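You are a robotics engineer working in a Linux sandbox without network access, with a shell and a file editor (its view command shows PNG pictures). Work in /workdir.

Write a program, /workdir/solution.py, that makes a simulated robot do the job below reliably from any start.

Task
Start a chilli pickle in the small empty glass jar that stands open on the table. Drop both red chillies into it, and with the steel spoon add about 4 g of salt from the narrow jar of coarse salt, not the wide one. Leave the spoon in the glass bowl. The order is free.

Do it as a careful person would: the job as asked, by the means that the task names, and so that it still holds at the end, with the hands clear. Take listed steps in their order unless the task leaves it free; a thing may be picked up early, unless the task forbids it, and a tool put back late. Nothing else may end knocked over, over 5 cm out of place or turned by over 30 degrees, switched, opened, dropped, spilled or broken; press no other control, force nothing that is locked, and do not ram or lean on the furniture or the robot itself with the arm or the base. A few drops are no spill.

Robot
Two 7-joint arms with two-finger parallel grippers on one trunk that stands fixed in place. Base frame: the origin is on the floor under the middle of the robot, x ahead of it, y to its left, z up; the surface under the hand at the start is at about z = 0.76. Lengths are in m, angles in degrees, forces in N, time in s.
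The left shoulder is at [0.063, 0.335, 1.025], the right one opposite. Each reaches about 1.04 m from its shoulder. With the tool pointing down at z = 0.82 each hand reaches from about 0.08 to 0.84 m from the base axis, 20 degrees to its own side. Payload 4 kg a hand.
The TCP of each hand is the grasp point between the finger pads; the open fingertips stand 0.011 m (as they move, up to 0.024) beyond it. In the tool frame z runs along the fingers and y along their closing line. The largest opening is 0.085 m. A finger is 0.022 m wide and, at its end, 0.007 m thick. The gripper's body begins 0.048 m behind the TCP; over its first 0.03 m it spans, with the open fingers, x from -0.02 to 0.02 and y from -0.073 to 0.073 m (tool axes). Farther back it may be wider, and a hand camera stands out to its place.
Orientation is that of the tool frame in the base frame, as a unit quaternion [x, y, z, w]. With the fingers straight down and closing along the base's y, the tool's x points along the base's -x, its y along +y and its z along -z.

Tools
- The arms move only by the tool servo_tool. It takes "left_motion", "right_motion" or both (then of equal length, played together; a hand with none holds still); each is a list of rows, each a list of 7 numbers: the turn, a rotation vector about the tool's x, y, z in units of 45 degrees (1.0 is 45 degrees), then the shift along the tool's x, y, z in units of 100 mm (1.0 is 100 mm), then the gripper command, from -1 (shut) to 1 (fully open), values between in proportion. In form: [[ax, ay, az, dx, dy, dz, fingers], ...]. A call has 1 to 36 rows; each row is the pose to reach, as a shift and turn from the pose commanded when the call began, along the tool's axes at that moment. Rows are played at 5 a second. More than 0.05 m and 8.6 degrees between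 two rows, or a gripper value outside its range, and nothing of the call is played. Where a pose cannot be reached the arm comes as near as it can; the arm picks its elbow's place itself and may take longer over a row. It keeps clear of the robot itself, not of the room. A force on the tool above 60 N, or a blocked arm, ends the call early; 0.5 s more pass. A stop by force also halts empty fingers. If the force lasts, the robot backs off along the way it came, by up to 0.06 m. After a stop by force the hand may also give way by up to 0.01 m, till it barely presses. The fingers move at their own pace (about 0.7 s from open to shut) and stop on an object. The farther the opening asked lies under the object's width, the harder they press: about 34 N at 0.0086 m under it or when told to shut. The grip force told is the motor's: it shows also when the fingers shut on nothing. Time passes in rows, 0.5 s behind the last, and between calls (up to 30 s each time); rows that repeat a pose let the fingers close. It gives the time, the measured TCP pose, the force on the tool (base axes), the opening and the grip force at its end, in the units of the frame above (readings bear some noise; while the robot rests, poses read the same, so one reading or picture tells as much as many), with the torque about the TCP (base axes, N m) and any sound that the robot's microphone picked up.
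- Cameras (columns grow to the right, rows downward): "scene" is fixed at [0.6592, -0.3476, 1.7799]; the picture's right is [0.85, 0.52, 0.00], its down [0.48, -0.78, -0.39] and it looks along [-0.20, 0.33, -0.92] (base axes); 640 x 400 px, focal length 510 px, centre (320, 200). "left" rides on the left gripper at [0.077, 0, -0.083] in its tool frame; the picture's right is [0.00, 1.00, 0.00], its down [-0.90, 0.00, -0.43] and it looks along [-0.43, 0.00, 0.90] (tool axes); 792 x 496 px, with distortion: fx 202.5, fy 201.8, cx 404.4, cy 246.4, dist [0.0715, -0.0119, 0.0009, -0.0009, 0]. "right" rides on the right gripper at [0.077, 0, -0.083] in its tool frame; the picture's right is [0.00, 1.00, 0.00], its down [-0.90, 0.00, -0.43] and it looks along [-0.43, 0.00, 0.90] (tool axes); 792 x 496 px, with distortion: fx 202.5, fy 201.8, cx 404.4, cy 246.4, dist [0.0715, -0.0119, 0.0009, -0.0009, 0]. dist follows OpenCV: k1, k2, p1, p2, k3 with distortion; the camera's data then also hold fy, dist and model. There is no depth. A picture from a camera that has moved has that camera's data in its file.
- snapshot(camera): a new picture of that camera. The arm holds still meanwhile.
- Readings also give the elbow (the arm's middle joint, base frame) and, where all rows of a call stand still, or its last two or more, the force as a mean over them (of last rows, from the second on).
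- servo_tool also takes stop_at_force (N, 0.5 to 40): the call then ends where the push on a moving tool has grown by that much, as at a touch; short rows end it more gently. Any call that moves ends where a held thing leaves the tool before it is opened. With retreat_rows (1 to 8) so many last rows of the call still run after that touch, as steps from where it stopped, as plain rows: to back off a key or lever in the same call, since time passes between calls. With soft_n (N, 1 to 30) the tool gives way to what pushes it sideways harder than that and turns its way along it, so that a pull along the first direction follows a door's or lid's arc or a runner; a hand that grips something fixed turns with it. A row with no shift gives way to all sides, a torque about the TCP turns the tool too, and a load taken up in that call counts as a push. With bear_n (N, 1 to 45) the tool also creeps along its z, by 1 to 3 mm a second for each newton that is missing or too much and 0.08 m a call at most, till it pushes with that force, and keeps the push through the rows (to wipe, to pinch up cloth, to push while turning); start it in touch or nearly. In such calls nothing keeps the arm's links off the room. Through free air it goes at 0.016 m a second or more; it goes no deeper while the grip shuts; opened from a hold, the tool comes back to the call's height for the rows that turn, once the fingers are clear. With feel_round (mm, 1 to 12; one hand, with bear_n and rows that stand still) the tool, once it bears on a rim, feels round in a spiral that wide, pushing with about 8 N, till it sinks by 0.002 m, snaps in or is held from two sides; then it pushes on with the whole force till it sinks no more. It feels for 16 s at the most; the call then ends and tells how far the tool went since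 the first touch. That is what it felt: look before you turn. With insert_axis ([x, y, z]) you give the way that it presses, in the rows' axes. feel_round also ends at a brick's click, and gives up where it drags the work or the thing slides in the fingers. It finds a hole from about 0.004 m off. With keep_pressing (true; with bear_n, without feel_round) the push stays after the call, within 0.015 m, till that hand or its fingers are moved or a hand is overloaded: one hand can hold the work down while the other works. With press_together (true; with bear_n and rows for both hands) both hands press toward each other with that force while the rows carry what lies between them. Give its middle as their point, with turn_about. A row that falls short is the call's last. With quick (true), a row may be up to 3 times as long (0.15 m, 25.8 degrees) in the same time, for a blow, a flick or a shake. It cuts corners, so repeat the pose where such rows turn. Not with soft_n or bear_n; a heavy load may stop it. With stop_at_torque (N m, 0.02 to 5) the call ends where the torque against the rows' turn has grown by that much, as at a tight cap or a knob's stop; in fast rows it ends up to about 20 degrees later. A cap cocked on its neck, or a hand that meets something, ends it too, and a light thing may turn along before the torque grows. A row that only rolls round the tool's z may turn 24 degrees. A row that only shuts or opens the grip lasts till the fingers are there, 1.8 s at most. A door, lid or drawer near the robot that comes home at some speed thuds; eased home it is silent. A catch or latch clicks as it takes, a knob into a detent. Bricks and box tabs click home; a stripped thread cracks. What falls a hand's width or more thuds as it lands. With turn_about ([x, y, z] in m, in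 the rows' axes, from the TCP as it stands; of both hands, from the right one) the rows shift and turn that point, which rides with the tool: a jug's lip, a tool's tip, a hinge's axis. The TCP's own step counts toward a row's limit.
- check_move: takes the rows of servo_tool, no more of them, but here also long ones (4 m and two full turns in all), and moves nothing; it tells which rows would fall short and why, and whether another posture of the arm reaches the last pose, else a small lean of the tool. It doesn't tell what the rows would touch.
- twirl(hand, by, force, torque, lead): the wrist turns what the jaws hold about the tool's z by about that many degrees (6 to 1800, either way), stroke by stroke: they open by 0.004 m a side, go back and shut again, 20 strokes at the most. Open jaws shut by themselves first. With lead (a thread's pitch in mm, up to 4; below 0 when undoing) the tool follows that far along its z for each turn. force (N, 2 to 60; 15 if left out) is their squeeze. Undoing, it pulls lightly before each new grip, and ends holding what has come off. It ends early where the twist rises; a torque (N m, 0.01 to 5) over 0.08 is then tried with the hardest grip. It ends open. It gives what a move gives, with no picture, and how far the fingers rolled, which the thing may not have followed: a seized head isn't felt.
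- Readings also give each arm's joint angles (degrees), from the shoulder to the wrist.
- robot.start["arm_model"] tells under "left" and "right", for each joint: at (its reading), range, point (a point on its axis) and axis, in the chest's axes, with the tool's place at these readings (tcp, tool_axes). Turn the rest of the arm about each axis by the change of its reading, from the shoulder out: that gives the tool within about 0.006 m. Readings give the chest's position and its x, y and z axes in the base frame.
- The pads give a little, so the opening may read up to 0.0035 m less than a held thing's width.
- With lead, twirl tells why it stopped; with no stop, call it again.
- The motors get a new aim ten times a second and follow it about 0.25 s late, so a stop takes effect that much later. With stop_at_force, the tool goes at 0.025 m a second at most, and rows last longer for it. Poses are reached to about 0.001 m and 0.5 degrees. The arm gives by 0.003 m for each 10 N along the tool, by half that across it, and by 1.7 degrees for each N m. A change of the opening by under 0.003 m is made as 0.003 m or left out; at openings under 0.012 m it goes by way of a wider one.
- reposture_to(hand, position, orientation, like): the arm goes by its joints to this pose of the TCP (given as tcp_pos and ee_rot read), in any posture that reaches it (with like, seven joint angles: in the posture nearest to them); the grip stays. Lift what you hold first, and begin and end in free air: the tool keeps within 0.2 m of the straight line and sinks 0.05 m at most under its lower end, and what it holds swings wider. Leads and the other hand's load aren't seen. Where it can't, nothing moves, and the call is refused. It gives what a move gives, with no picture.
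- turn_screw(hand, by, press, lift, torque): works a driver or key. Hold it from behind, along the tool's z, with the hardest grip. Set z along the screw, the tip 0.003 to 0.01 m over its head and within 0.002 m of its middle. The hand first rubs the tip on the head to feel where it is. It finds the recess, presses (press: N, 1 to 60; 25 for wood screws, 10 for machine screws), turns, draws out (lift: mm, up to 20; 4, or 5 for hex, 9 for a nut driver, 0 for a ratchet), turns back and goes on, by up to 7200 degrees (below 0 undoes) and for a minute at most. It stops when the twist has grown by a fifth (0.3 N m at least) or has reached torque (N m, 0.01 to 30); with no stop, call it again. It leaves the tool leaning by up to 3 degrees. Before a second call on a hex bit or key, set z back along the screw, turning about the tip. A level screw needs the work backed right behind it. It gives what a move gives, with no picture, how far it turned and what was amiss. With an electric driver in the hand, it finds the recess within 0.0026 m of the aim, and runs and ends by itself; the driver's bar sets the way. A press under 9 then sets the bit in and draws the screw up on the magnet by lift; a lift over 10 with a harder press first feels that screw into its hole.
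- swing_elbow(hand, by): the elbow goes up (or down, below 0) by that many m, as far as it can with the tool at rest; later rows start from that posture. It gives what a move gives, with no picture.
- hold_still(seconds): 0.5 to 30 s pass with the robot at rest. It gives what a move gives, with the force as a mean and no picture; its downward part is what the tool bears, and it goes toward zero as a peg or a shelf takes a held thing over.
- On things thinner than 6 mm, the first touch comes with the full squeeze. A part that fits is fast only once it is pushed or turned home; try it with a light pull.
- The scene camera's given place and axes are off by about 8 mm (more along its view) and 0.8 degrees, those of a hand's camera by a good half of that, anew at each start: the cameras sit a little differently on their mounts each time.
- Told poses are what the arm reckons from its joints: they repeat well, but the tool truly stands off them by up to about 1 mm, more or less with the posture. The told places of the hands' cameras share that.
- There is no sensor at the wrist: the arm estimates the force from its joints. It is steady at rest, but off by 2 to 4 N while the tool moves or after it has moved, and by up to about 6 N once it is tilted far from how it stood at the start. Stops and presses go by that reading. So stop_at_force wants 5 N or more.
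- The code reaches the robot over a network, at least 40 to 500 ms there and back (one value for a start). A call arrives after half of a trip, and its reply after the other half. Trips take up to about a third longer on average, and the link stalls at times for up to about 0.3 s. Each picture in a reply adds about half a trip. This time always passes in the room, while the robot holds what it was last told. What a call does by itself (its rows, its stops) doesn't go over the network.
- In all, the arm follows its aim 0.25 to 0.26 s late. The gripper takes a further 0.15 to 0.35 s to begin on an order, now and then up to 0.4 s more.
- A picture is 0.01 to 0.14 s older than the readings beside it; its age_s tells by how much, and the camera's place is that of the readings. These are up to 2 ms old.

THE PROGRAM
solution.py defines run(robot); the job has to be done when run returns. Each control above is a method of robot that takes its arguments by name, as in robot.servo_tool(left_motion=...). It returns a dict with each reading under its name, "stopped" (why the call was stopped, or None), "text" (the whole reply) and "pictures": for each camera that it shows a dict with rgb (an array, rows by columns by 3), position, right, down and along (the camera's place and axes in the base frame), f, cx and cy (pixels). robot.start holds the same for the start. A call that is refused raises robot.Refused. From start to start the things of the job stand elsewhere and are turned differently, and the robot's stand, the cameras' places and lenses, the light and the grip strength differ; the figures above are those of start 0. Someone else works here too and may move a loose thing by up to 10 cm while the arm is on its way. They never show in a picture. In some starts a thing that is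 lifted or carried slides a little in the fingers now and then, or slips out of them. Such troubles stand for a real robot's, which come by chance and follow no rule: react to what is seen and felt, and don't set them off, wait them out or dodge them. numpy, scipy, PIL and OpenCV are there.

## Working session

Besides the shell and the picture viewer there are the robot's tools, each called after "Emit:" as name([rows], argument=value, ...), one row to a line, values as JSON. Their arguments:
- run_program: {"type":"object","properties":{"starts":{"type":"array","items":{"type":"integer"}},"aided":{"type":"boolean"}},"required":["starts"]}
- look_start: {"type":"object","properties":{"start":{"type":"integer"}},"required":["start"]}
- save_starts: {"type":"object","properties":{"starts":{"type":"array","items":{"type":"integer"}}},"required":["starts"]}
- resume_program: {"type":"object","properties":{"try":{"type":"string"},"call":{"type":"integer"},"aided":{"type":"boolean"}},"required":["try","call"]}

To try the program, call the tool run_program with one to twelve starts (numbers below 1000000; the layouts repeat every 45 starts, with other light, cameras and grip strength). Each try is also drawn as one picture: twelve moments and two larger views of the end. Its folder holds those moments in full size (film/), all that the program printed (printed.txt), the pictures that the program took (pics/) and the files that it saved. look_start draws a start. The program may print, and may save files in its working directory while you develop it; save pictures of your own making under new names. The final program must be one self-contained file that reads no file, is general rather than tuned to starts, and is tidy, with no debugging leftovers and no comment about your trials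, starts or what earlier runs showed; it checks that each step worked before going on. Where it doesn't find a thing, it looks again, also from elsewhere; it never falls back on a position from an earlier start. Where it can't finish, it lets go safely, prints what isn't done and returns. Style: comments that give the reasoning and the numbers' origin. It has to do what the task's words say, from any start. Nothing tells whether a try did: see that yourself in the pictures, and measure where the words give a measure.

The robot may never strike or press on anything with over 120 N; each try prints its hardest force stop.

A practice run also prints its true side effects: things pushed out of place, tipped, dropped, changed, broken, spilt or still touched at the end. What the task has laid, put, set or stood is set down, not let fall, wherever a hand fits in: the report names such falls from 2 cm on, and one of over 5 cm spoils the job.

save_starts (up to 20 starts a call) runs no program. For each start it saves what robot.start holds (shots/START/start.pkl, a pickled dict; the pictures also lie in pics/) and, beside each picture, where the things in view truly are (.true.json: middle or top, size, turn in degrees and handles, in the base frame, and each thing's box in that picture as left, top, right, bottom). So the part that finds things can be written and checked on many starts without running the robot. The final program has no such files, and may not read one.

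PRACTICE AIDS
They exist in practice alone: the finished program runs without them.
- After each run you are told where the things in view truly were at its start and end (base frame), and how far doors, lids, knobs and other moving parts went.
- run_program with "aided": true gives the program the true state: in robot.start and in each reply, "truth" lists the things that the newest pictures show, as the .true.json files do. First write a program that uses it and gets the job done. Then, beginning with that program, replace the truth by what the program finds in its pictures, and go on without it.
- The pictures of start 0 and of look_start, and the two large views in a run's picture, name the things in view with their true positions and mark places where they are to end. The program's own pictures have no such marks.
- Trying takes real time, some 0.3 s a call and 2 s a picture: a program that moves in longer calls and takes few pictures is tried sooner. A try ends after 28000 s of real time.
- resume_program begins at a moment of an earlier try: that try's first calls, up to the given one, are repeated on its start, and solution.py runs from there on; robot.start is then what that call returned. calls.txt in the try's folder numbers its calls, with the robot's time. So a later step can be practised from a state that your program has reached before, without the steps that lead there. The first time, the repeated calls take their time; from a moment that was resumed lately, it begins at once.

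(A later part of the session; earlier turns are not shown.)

View /workdir/view/a.png

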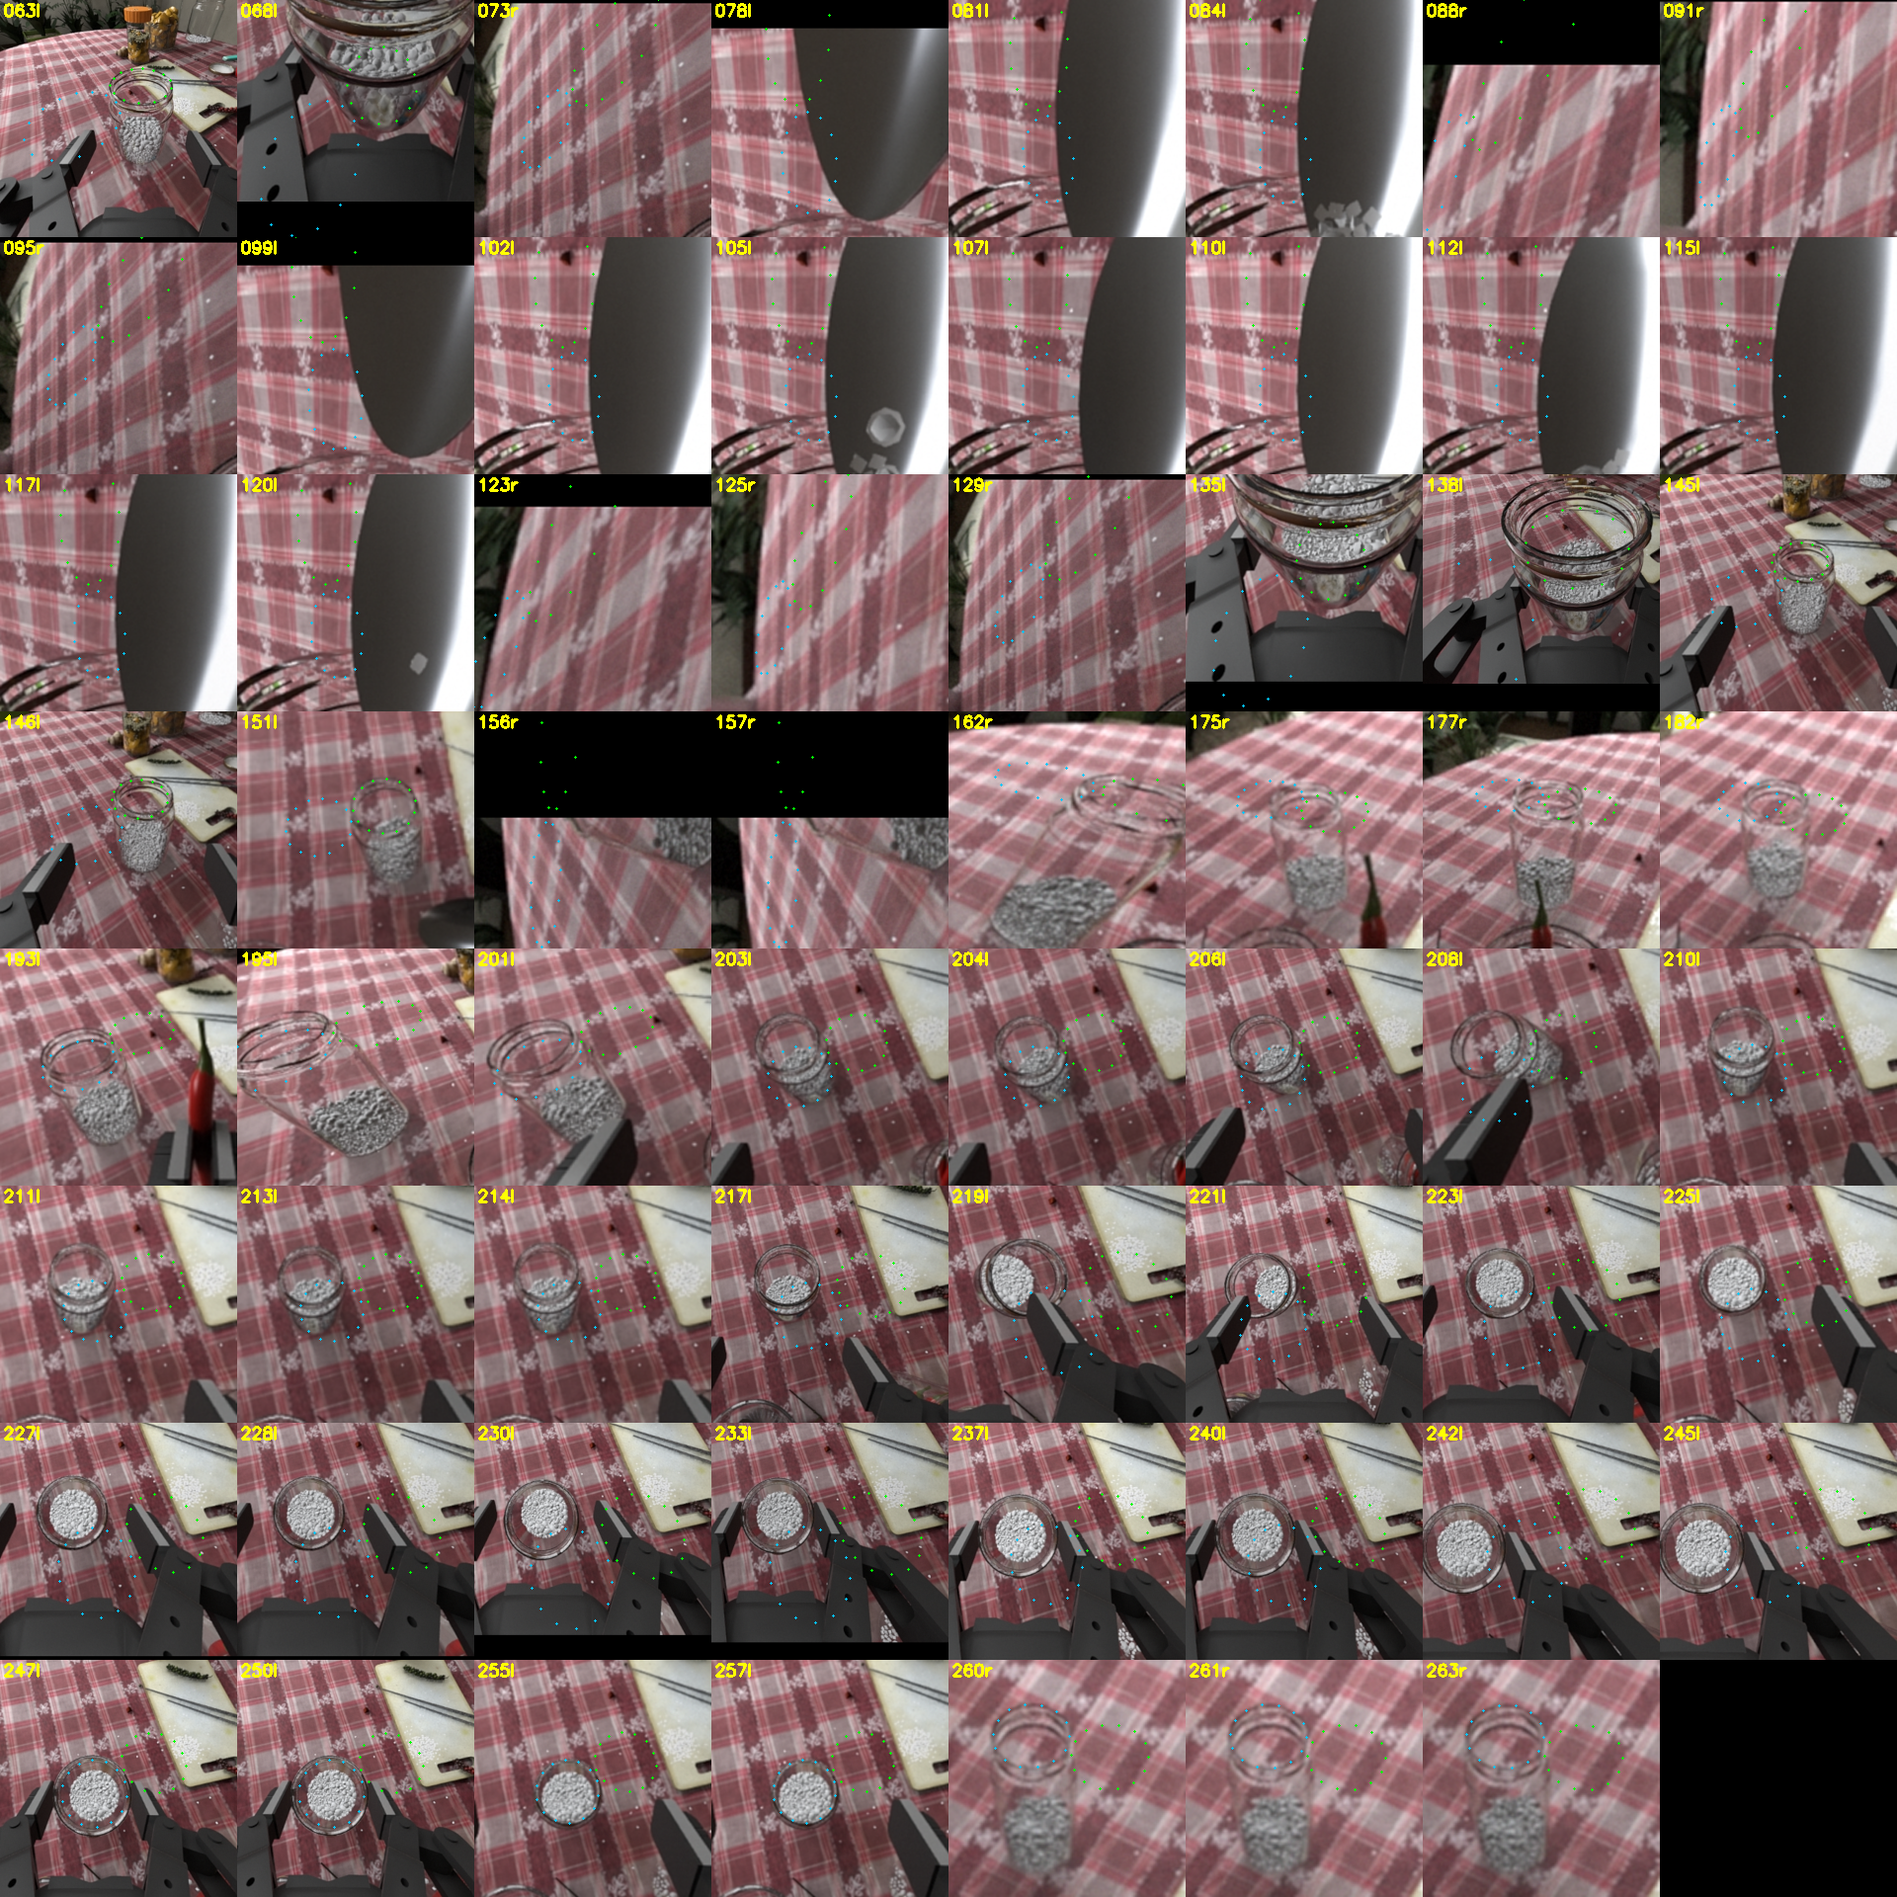

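```bash
cd /workdir && ls && ls src dev && wc -l src/* solution.py && cmp solution.py dev/final_v3.py && echo same
```

```text
__pycache__
dev
exp
pics
runs
shots
solution.py
src
src_019
src_020
src_021
src_023
src_024
src_025
src_027
src_028
src_edge
src_pre_tidy
src_v1
src_v2
start0
view
dev:
bare.py
base.py
build.sh
cache_009_1.pkl
cache_009_18.pkl
cache_009_3.pkl
cache_009_4.pkl
cache_009_5.pkl
cache_009_6.pkl
cache_010_1.pkl
cache_010_4.pkl
cache_010_6.pkl
cache_010_9.pkl
cache_011_1.pkl
cache_011_4.pkl
cache_011_6.pkl
cache_011_9.pkl
cache_012_3.pkl
cache_012_5.pkl
cache_012_7.pkl
cache_012_8.pkl
cache_027_1.pkl
cache_027_16.pkl
cache_027_18.pkl
cache_027_2.pkl
cache_027_25.pkl
cache_027_3.pkl
cache_027_7.pkl
cache_027_8.pkl
cache_028_49.pkl
cache_028_54.pkl
cache_028_57.pkl
cache_028_62.pkl
cache_028_63.pkl
cache_028_68.pkl
cache_028_71.pkl
cache_028_73.pkl
cache_031_30.pkl
cache_031_31.pkl
cache_031_32.pkl
cache_031_33.pkl
cache_032_34.pkl
cache_032_35.pkl
cache_032_36.pkl
cache_032_37.pkl
cache_032_38.pkl
cache_032_39.pkl
cache_032_40.pkl
cache_032_41.pkl
cache_033_42.pkl
cache_033_43.pkl
cache_033_44.pkl
cache_035_90.pkl
cache_035_91.pkl
cache_035_92.pkl
cache_035_93.pkl
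cache_035_94.pkl
cache_035_95.pkl
cache_035_96.pkl
cache_035_97.pkl
cache_037_100.pkl
cache_037_101.pkl
cache_037_102.pkl
cache_037_103.pkl
cache_037_104.pkl
cache_037_105.pkl
cache_037_107.pkl
cache_037_108.pkl
cache_037_109.pkl
cache_037_98.pkl
cache_037_99.pkl
cache_counts.py
cache_loads.py
cam.py
cl.py
cnt.py
counts.pkl
counts.py
crop.py
debug.py
devlib.py
ed.py
exp1.py
final_v1.py
final_v2.py
final_v3.py
floor.py
kin.py
lab.py
lib0.py
loads.pkl
loads.py
mk_surv.py
mock.py
mont.py
mount2.pkl
mt.sh
pairs.pkl
pairs2.pkl
pairs2.py
s1.py
singles.pkl
sl.py
sp2.py
speckset.py
spoons.pkl
strip.py
sub.py
surv_runs.pkl
sv.py
sv2.py
sv3.py
sv4.py
t.py
track.py
truth.py

src:
10_geometry.py
20_camera.py
30_arms.py
40_seeing.py
45_spoon.py
47_jar.py
48_salt.py
60_job.py
65_keeping.py
70_salt.py
80_chillies.py
90_run.py
   107 src/10_geometry.py
   179 src/20_camera.py
   386 src/30_arms.py
   141 src/40_seeing.py
   112 src/45_spoon.py
    58 src/47_jar.py
   135 src/48_salt.py
   282 src/60_job.py
   164 src/65_keeping.py
   530 src/70_salt.py
   236 src/80_chillies.py
    31 src/90_run.py
  2320 solution.py
  4681 total
same
```

```bash
cd /workdir && cat src/60_job.py | sed -n 1,330p
```

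```text
# ---------------------------------------------------------------- handling and looking

# Where the hands look from: position, azimuth and dip of the tool. The camera looks 25 degrees lower.
VIEWS = (("left", (0.48, 0.27, 1.04), -8, 56), ("right", (0.46, -0.22, 1.04), 15, 56),
         ("right", (0.68, -0.17, 1.02), 20, 42), ("left", (0.78, 0.25, 1.02), -12, 42))
MORE_VIEWS = (("left", (0.72, 0.45, 1.04), 20, 42), ("right", (0.70, -0.45, 1.04), -15, 42),
              ("right", (0.55, -0.10, 1.06), 35, 65), ("left", (0.55, 0.10, 1.06), -35, 65))
NEAR_VIEWS = (("right", (0.42, -0.28, 1.05), 0, 70), ("left", (0.42, 0.08, 1.05), -20, 70))
REST = {"left": pose((0.52, 0.33, 1.05), axes(heading(0, 50), UP)),
        "right": pose((0.57, -0.28, 1.05), axes(heading(58, 15), UP))}


class Slipped(Exception):
    """A thing has left the fingers, or was never between them."""


def back(T, distance):
    return shifted(T, -distance * T[:3, 2])


class Worker(Hands):
    """Knows where the vessels stand and what the hands hold, and keeps checking both."""

    def __init__(self, robot):
        super().__init__(robot)
        self.pictures = [self.picture(h, robot.start) for h in HANDS]
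        self.places = {}                        # middle of each vessel's rim
        self.homes = {}                         # where that belongs
        self.trails = {}                        # times and places of its sightings since it was last set down
        self.held = {h: None for h in HANDS}
        self.in_hand = {}                       # pose of the held thing in the tool frame
        self.bulk = {}                          # balls round it, in its own frame
        self.width = {}                         # opening that the fingers read on it
        self.on_spoon = 0.0                     # grams of salt

    def go(self, hand, *poses, **options):
        arrived = self.move(hand, *poses, **options)
        self.feel(hand, arrived)
        if not arrived:
            raise GiveUp("the %s hand was stopped (%s)" % (hand, self.stop))

    def go_best(self, hand, options, opening=None, make_room=True, **more):
        """Where there is no way, the other hand may be what bars it."""
        try:
            index = self.reach(hand, options, None if self.held[hand] else opening, **more)
        except GiveUp as reason:
            DEBUG('   BARRED', hand, reason, self.stop)
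            self.feel(hand, False)
            if not make_room or gap(self.aim[OTHER[hand]], REST[OTHER[hand]])[0] < 0.01:
                raise
            self.rest(OTHER[hand], make_room=False)
            return self.go_best(hand, options, opening, False, **more)
        self.feel(hand, True)
        return index

    def feel(self, hand, arrived):
        """Fingers that have lost their thing shut further."""
        if self.held[hand] and not arrived:
            self.now = self.robot.hold_still(seconds=1.0)
        for h in HANDS:
            told = h == hand and "left the tool" in (self.stop or "")
            if self.held[h] and (told or self.opening(h) < 0.35 * self.width[h]):
                name = self.held[h]
                self.release(h, self.width[h] + 0.02)
                raise Slipped("the %s slipped out of the %s hand" % (name, h))

    def grasp(self, hand, name, widths, in_hand, balls):
        """Shuts the fingers; balls (x, y, z, radius) give the thing's bulk in its own frame."""
        before, width = self.opening(hand), self.fingers(hand, 0.0)
        DEBUG('   grasp', hand, name, width, self.now[hand + '_finger_force'], self.now[hand + '_contact_force'], self.now['time_s'])
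        if not widths[0] <= width <= widths[1]:
            self.fingers(hand, before)
            self.go(hand, back(self.aim[hand], 0.06), step=0.02)
            raise Slipped("the %s hand did not get hold of the %s" % (hand, name))
        self.held[hand], self.width[hand], self.bulk[hand] = name, width, balls
        self.trails.pop(name, None)
        self.hold(hand, in_hand)

    def hold(self, hand, in_hand):
        self.in_hand[hand] = in_hand
        self.load[hand] = [(*carry(in_hand, ball[:3]), ball[3]) for ball in self.bulk[hand]]

    def release(self, hand, opening):
        self.held[hand], self.load[hand] = None, []
        self.fingers(hand, opening)

    def holding(self, hand, thing):
        """The tool pose that has the held thing at this pose."""
        return thing @ inverse(self.in_hand[hand])

    def rise(self, hand):
        """Straight up, till the hand is over the jars; at full stretch it has to draw in, too."""
        here = self.aim[hand]
        if here[2, 3] < 0.95:
            inward = unit((self.arms[hand].shoulder - here[:3, 3]) * [1, 1, 0])
            ends = [shifted(here, (0.96 - here[2, 3]) * UP + more * inward) for more in (0, 0.03, 0.08)]
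            short = self.postures(hand, [line(here, end) for end in ends])[1].max(1)
            self.go(hand, ends[int(np.argmin(np.maximum(short, 0.002)))], step=0.025)

    def rest(self, hand, make_room=True):
        """Aside and high up. A hand that would spill salt on the way stays where it is."""
        if self.held[hand] != "salt jar" and not (self.held[hand] == "spoon" and self.on_spoon):
            self.rise(hand)
            aside = REST[hand] @ BY_THE_FACES if self.held[hand] == "spoon" else REST[hand]
            self.go_best(hand, [(0, [aside])], 0.085, make_room)

    def make_way(self, hand, place):
        if np.linalg.norm(self.aim[hand][:3, 3] - place) < 0.27 and gap(self.aim[hand], REST[hand])[0] > 0.01:
            self.rest(hand)

    def insist(self, step):
        """A step starts from what it sees and holds, so after a mishap it is simply begun again:
        up to eight times after a slip, twice after anything else. That includes a picture that
        shows too little to reckon with."""
        patience = 8
        while True:
            try:
                return step()
            except (Slipped, GiveUp, self.robot.Refused, ValueError, LookupError, cv2.error) as mishap:
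                DEBUG('MISHAP', mishap, '' if isinstance(mishap, (Slipped, GiveUp)) else __import__('traceback').format_exc(), self.now['time_s'], self.stop, [self.tool(h)[:3, 3].round(3) for h in HANDS])
                patience -= 1 if isinstance(mishap, Slipped) else 3
                if patience < 0:
                    raise GiveUp(mishap)
                print("Trying again: %s." % mishap)

    def look_from(self, views):
        """Pictures from those of the views that a free hand can get to."""
        pictures = []
        for hand, position, azimuth, dip in views:
            view = pose(position, axes(heading(azimuth, dip), UP))
            options = [(100 * more, [shifted(view, more * UP)]) for more in (0, 0.05)]
            if not self.held[hand] and self.rank(hand, options, 0.085, HANDS):
                self.go_best(hand, options, opening=0.085)
                pictures.append(self.picture(hand))
        return pictures

    def creeps(self, name):
        places = np.reshape([place for _, place in self.trails.get(name, [])], (-1, 3))
        return np.sum(np.linalg.norm(np.diff(places, axis=0), axis=1) > 0.004) > 1

    def note(self, name, place):
        """A vessel belongs where it first stood, or where someone has set it since. That shows as one long
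        step, whereas a jar that creeps makes many short ones, of 12 mm a second at the most."""
        place = np.array([*place[:2], RIMS[name][1]])
        self.homes.setdefault(name, place)
        if name in self.trails:
            time, last = self.trails[name][-1]
            if np.linalg.norm(place - last) > max(0.045, 0.012 * (self.now["time_s"] - time) * self.creeps(name)):
                self.homes[name] = self.homes[name] + place - last
                DEBUG('   SOMEONE moved', name, (place - last).round(3))
                del self.trails[name]
        self.trails.setdefault(name, []).append((self.now["time_s"], place))
        self.places[name] = place
        self.room.glass[name] = (place[0], place[1], RIMS[name][2], RIMS[name][1] + 0.001)
        self.room.clear(place, RIMS[name][2] + 0.03)

    def place(self, name):
        if name not in self.places:
            raise GiveUp("the %s was not found" % name)
        return self.places[name]

    def survey(self):
        """Looks over the table, sets the cameras right and finds the three vessels."""
        for views in (VIEWS, MORE_VIEWS):
            self.pictures += self.look_from(views)
            calibrate(self.pictures[-8:], self.mounts)
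            self.room.survey(self.pictures)
            for name in ("glass bowl", "salt jar", "empty jar"):
                self.search(name)
            if len(self.places) == 3:
                return

    def search(self, name):
        """Where a vessel has not shown plainly, the likeliest places are looked at from close by and from two sides."""
        doubted = []
        while name not in self.places and len(doubted) < 3:
            place, score = find_vessel(self.pictures, name, *WORKTOP, [*self.places.values(), *doubted])
            DEBUG(name, place.round(4), round(score, 2))
            if score < 0.27:
                doubted.append(place)
                hand = min(HANDS, key=lambda h: np.linalg.norm(self.arms[h].shoulder - place))
                self.make_way(OTHER[hand], place)
                toward = azimuth_of(place - self.arms[hand].shoulder)
                close = self.look_from([(hand, place - 0.22 * heading(way, 40), way, 40)
                                        for way in (toward - 25, toward + 25)])
                pictures = close if len(close) == 2 else close + self.pictures
                place, score = find_vessel(pictures, name, place, 0.11, self.places.values())
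                DEBUG('   closely', len(close), place.round(4), round(score, 2), TRUTH(name))
            if score >= 0.27:
                self.note(name, place)

    def view(self, hand):
        """A picture in which what the hand holds is known to hide the room."""
        picture = self.picture(hand)
        picture.cover = [(*carry(picture.tool, ball[:3]), ball[3]) for ball in self.load[hand]]
        return picture

    def still_there(self, name, hand, blind=False):
        """Checks a vessel's place and makes it more exact. One that is off may be on the move, so two
        looks have to agree, less closely if it keeps moving. A faint rim only counts where it is
        expected, and the flatter the view, the fainter it may be; blind says that this view is known
        to show none. Returns the last picture, or None if the vessel is gone."""
        for tolerance in (0.004, 0.006, 0.01, 0.015):
            picture, last = self.view(hand), self.places[name]
            place, score = find_vessel([picture], name, last, 0.012)
            DEBUG('   check', name, place.round(4), (place - last).round(4), round(score, 2), 'dip', round(dip_of(last - picture.eye)), TRUTH(name))
            if score < 0.45:        # the foot of a jar's neck, 15 mm from its rim, scores up to that much
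                further, better = find_vessel([picture], name, last, 0.045)
                DEBUG('   wider', further.round(4), round(better, 2))
                if better > max(0.36, score + 0.1):
                    place, score = further, better
            if score < 0.3:
                needed = np.interp(dip_of(last - picture.eye), (25, 45), (0.16, 0.22))
                return picture if blind or find_vessel([picture], name, last, 0.003)[1] > needed else None
            self.note(name, place)
            if np.linalg.norm(place - last) < tolerance:
                return picture
        return None

    def find_again(self, name, hand):
        """A vessel is not where it was: it may have been moved by up to 0.1 m. The hand goes to the spots
        that show that patch best, and does not turn, so that it spills nothing. One picture can mistake
        a ring at another height for the rim; two from 9 cm apart cannot. They must agree to 4 mm, or to
        24 mm where both show the rim plainly, for a jar that is still moving."""
        self.rise(hand)
        last, picture = self.places[name], self.view(hand)
        others = [place for other, place in self.places.items() if other != name and other in self.room.glass]
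        offsets = np.arange(-0.36, 0.37, 0.04)
        spots = np.array([[last[0] + x, last[1] + y, z] for x in offsets for y in offsets for z in (0.98, 1.04, 1.10)])
        patch = np.vstack([circle(last, radius, n=12) for radius in (0.04, 0.09, 0.13)])
        patch = patch - (spots - picture.tool[:3, 3])[:, None]         # as it would lie from each spot
        merit = np.mean(picture.shows(patch) * np.minimum(1, 0.0015 / picture.grain(patch)) ** 2, 1)
        merit -= 0.4 * np.linalg.norm(spots - picture.tool[:3, 3], axis=1)
        grid = Grid.around(last, 0.28, 0.002)
        before = np.zeros(grid.shape)
        away = np.linalg.norm(grid.points(last[2]) - last, axis=-1)
        for reach in (0, 0.13, 0.13, 0.21, 0.21):
            order = np.argsort(-merit)[:120]
            ways = [line(self.aim[hand], pose(spot, self.aim[hand][:3, :3]), 0.025) for spot in spots[order]]
            best = int(np.argmin(self.effort(hand, ways, (name,)) / 100 - merit[order]))
            if self.can(hand, ways[best][-1:], (name,)):
                self.go(hand, ways[best][-1], step=0.025)
            merit[np.linalg.norm(spots - spots[order[best]], axis=1) < 0.09] = -1
            picture = self.view(hand)
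            scores = vessel_scores([picture], name, grid, others)
            close, loose = (np.minimum(scores, ndimage.maximum_filter(before, cells)) for cells in (5, 25))
            cell, score = peak(np.maximum(close, loose - 0.2) * (away < reach))
            DEBUG('   again', name, grid.at(cell, 0).round(4), round(score, 2), TRUTH(name))
            if score > 0.24:
                return self.note(name, find_vessel([picture], name, grid.at(cell, 0), 0.008)[0])
            before = np.maximum(before, scores)
        raise GiveUp("the %s is not to be seen" % name)

    def come_to(self, hand, name, options_for, closer=0, **more):
        """Goes to the first pose of the best option for that vessel, and on by so many more, and makes
        sure at both that the vessel has not been moved meanwhile. Returns the option's index and the
        last picture."""
        blind = False
        for _ in range(4):
            index = self.go_best(hand, options_for(self.place(name)), **more)
            picture = self.still_there(name, hand, blind)
            if picture and closer:
                self.go(hand, *options_for(self.places[name])[index][1][1:closer + 1], step=0.02, swing=5)
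                picture = self.still_there(name, hand, blind)
            if picture:
                return index, picture
            missed = self.places[name]
            self.find_again(name, hand)
            blind = np.linalg.norm(self.places[name] - missed) < 0.005
        raise GiveUp("the %s does not stay in its place" % name)

    def look_at(self, hand, name, aside=0, dip=50):
        """A picture of that vessel from about 0.2 m, seen so far aside of the way that the arm reaches."""
        def options(place):
            toward = azimuth_of(place - self.arms[hand].shoulder) + aside
            return [(abs(more) / 20 + far * 10 + steeper / 5, [pose(place - far * z, axes(z, UP))])
                    for more in (0, -20, 20) for steeper in (0, 20) for far in (0.2, 0.26)
                    for z in [heading(toward + more, dip + steeper)]]

        return self.come_to(hand, name, options, opening=0.085)[1]
```

```bash
cd /workdir && cat src/65_keeping.py src/90_run.py
```

```text
# ---------------------------------------------------------------- keeping the jars in their places

HOVER = 0.017               # a jar that is only shifted is lifted no higher than it could safely fall
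FOOT = 0.043                # a grain this far from a jar's axis is clear of its foot


class Keeper(Worker):
    """There are stray grains on the cloth. A jar that stands on one rides on it from the first jolt on,
    and creeps away by several mm a second. So such a jar is stood on clean cloth, close to its place."""

    def nearest_hand(self, name):
        free = [hand for hand in HANDS if not self.held[hand]]
        if not free:
            raise GiveUp("no hand is free")
        hand = min(free, key=lambda h: np.linalg.norm(self.arms[h].shoulder - self.place(name)))
        self.make_way(OTHER[hand], self.places[name])
        self.rise(hand)
        return hand

    def look_down_on(self, hand, name):
        """Four pictures from 0.26 m over the cloth, so that each spot is clear of the rim in some. The open
        fingers pass 20 mm over the glass; the flatter the hand has to lie, the further back it stays."""
        camera = (inverse(self.pictures[0].tool) @ self.pictures[0].place())[:3, 3]

        def options(rim):
            toward, found = azimuth_of(rim - self.arms[hand].shoulder), []
            slants = (55, 0), (45, 0.01), (35, 0.04), (25, 0.08)
            for more, (dip, short) in itertools.product(range(-45, 46, 15), slants):
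                R = axes(heading(toward + more, dip), UP)
                eyes = [rim + 0.145 * UP + axes(UP, heading(toward + more)) @ [ahead - short, aside, 0]
                        for ahead, aside in ((-0.06, 0), (-0.01, 0.05), (-0.01, -0.05), (0, 0))]
                found.append((abs(more) / 30 + 100 * short, [pose(eye - R @ camera, R) for eye in eyes]))
            return found

        index, picture = self.come_to(hand, name, options, opening=0.085)
        pictures = [picture]
        for view in options(self.places[name])[index][1][1:]:
            self.go(hand, view)
            TAG('down')
            pictures.append(self.picture(hand))
        return litter_round_jar(pictures, self.places[name])

    def take_by_neck(self, hand, name):
        """The fingertips go either side of the neck, their lowest corner 12 mm under the rim and as much
        of them before its widest point as behind it. The camera then looks down through the mouth."""
        def options(rim):
            toward, found = azimuth_of(rim - self.arms[hand].shoulder), []
            for more, dip in itertools.product(range(-60, 61, 15), (50, 43, 35)):
                R = axes(heading(toward + more, dip), UP)
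                corner = rim - 0.012 * UP + 0.012 / np.tan(np.radians(2 * dip)) * heading(toward + more)
                grip = pose(corner - R @ [-0.011, 0, 0.017], R)
                keys = [shifted(back(grip, 0.03), 0.07 * UP), shifted(grip, 0.02 * UP), grip,
                        shifted(grip, self.homes[name] - rim + HOVER * UP)]
                found.append((abs(more) / 30 + (50 - dip) / 5, keys))
            return found

        index, _ = self.come_to(hand, name, options, closer=1, opening=0.085, skip=(name,))
        _, over, grip, _ = options(self.places[name])[index][1]
        if not self.move(hand, over, grip, step=0.005, stop_at_force=8):
            self.go(hand, shifted(over, 0.02 * UP))
            raise Slipped("the %s moved from under the fingers" % name)
        if self.creeps(name):       # it has moved on, and will by half as much again till the fingers are shut
            grip = shifted(grip, 1.5 * (self.rim_close_by(hand, name) - self.places[name]))
            self.move(hand, grip)
        neck = 2 * RIMS[name][0]
        self.grasp(hand, name, (neck - 0.007, neck + 0.008), inverse(grip) @ pose(self.places[name]), [])
        self.places[name] = self.rim_close_by(hand, name)
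        self.hold(hand, inverse(grip) @ pose(self.places[name]))

    def rim_close_by(self, hand, name):
        place, score = find_vessel([self.picture(hand)], name, self.places[name], 0.025)
        DEBUG('   close by', place.round(4), (place - self.places[name]).round(4), round(score, 2), TRUTH(name))
        return place if score > 0.45 else self.places[name]

    def free_spots(self, hand, name, things):
        """Places within 42 mm of the jar's own that the hand can bring it to, and the cost of each. Beyond
        0.93 m the shoulder lifts it only slowly, and beyond 0.96 m not at all."""
        home, rim, grip = self.homes[name][:2], self.places[name][:2], self.aim[hand]
        spots = Grid.around(home, 0.042, 0.003).points(0).reshape(-1, 3)[:, :2]
        spots = spots[np.linalg.norm(spots - home, axis=1) < 0.042]
        effort = self.effort(hand, [[shifted(grip, [*(spot - rim), HOVER])] for spot in spots], (name,))
        walls = [circle((x, y, 0), radius + 0.015)[:, :2]
                 for other, (x, y, radius, _) in self.room.glass.items() if other != name]
        room = cKDTree(np.vstack([things, *walls, home + 1])).query(spots)[0]
        shift, stretch = (np.linalg.norm(spots - origin, axis=1) for origin in (home, self.arms[hand].shoulder[:2]))
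        in_reach = (effort < 100) & (stretch < max(0.93, stretch[np.argmin(shift)] + 0.003))
        free = in_reach & (room > FOOT) | (shift < 0.001)
        costs = shift + 3 * np.maximum(0, 0.052 - room) + np.interp(stretch, (0.93, 0.95, 1.05), (0, 0.01, 0.4))
        return spots[free], costs[free]

    def stand_on_clean_cloth(self, hand, name, grains, things):
        """Grains that a jar is lifted off skip away by up to 40 mm, and on the cloth's pale threads they hardly
        show. So the jar is dabbed on the best spot between two pictures, till nothing skips any more. The longer
        that takes, the further it may go to avoid a grain."""
        def over(spot, height):
            return shifted(grip, [*(spot - self.places[name][:2]), height])

        self.take_by_neck(hand, name)
        spots, costs = self.free_spots(hand, name, things)
        grip, spot, left, come = self.aim[hand], self.places[name][:2], *np.zeros((2, 0, 2))
        try:
            if np.linalg.norm(spot - self.arms[hand].shoulder[:2]) < 0.96:
                self.go(hand, over(spot, HOVER), step=0.015)
            for dabs in range(14):
                stayed = cKDTree(np.vstack([left, spot + 1])).query(grains)[0] > 0.004
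                grains = np.vstack([grains[stayed & (np.linalg.norm(grains - spot, axis=1) > 0.037)], come])
                dirt = np.clip((FOOT + 0.004 - np.linalg.norm(spots[:, None] - grains, axis=-1)) / 0.004, 0, 1).sum(1)
                spot = spots[np.argmin(costs + (0.024 + 0.002 * dabs) * dirt)]
                self.go(hand, over(spot, HOVER), step=0.015)
                TAG('before')
                before = self.picture(hand)
                self.feel(hand, self.move(hand, over(spot, -0.001), step=0.004, stop_at_force=8))
                self.go(hand, over(spot, HOVER), step=0.015)
                TAG('after')
                left, come = skipped_grains(before, self.picture(hand), np.array([*spot, RIMS[name][1] + HOVER]))
                DEBUG('   dab', dabs, ((spot - self.homes[name][:2]) * 1000).round(), 'left', ((left - spot) * 1000).round().tolist(), 'come', ((come - spot) * 1000).round().tolist(), TRUTH(name))
                if not len(left) and not len(come):
                    break
        finally:
            if self.held[hand]:
                down = shifted(self.aim[hand], (grip[2, 3] - 0.001 - self.aim[hand][2, 3]) * UP)
                self.move(hand, down, step=0.004, stop_at_force=8)
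                self.release(hand, 0.085)
            self.note(name, carry(self.tool(hand), self.in_hand[hand][:3, 3]))
            here = self.aim[hand]
            self.go(hand, shifted(here, 0.025 * UP), shifted(back(here, 0.03), 0.09 * UP), step=0.025)

    def stays(self, hand, name):
        """Whether the jar is within 46 mm of its place and at rest: two looks then agree to 0.3 mm."""
        if not self.still_there(name, hand):
            self.look_at(hand, name)
        before = self.places[name]
        self.now = self.robot.hold_still(seconds=4.0)
        return (bool(self.still_there(name, hand)) and np.linalg.norm(self.places[name] - before) < 0.001
                and np.linalg.norm(self.places[name] - self.homes[name]) < 0.046)

    def settle(self, hand, name):
        for _ in range(3):
            if self.stays(hand, name):
                return
            self.stand_on_clean_cloth(hand, name, *self.look_down_on(hand, name))
        if not self.stays(hand, name):
            raise GiveUp("the %s does not stay where it is set" % name)

    def clear_footing(self):
        """Before anything is dropped into the pickle jar. Through its foot a grain can be too faint to
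        see, so those close by are taken as a sign, too."""
        hand = self.nearest_hand("empty jar")
        grains, things = self.look_down_on(hand, "empty jar")
        DEBUG('   grains', [g for g in ((grains - self.places['empty jar'][:2]) * 1000).round().tolist() if np.hypot(*g) < 90], TRUTH('empty jar'))
        if np.any(np.linalg.norm(grains - self.places["empty jar"][:2], axis=1) < 0.075):
            self.stand_on_clean_cloth(hand, "empty jar", grains, things)
        self.settle(hand, "empty jar")

    def stop_creeping(self):
        if self.creeps("empty jar"):
            self.mind("empty jar")

    def mind(self, name):
        hand = self.nearest_hand(name)
        self.look_at(hand, name)
        self.settle(hand, name)


def run(robot):
    """The salt goes in first, while the jar's floor is bare and the grains on it can be counted. Where
    a step fails, the others are still done, and then it and those after it get a second turn."""
    job = Job(robot)
    preparation = [("look over the table", job.look_around), ("stand the pickle jar on clean cloth", job.clear_footing)]
    steps = [("add the salt", job.add_salt),
             ("put the salt jar back", job.return_salt_jar),
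             ("leave the spoon in the glass bowl", job.return_spoon),
             ("keep the pickle jar still", job.stop_creeping),
             ("drop both red chillies in", job.add_chillies),
             ("leave the salt jar in its place", lambda: job.mind("salt jar")),
             ("leave the pickle jar in its place", lambda: job.mind("empty jar"))]

    def attempt(steps):
        failed = {}
        for text, step in steps:
            try:
                job.insist(step)
            except GiveUp as reason:
                failed[text] = reason
            DEBUG('STEP', text, job.now['time_s'], failed.get(text))
        return failed

    attempt(preparation)
    failed = attempt(steps)
    failed = attempt(itertools.dropwhile(lambda step: step[0] not in failed, steps))
    for text, reason in {**failed, **attempt([("clear the hands", job.let_go)])}.items():
        print("Not done: %s (%s)." % (text, reason))
    print("In the jar: about %.1f g of salt and %d red chillies." % (job.salt, job.pods_in))
```

```bash
cd /workdir && ls runs | tail -30; ls runs/037_start98; cat runs/037_start98/printed.txt; cat dev/track.py
```

```text
032_start40
032_start41
033_start42
033_start43
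033_start44
034_start46
034_start50
034_start55
034_start89
035_start90
035_start91
035_start92
035_start93
035_start94
035_start95
035_start96
035_start97
036_start92
037_start100
037_start101
037_start102
037_start103
037_start104
037_start105
037_start106
037_start107
037_start108
037_start109
037_start98
037_start99
calls.txt
film
film.png
pics
printed.txt
solution.py
In the jar: about 4.0 g of salt and 2 red chillies.
import pickle,sys,numpy as np
M=pickle.load(open(f'/workdir/runs/{sys.argv[1]}/metas.pkl','rb')); last={}
for k,m in enumerate(M):
    for t in m['truth'] or []:
        n=t['name']
        if n in sys.argv[2:]:
            c=np.array(t['centre'])
            if n not in last or np.linalg.norm(c-last[n][0])>0.002: print(k,m['time'],n,c,'tilt',t['tilt'],'(last seen %s)'%(last[n][1] if n in last else None),m['chain'][:3])
            last[n]=c,m['time']
```

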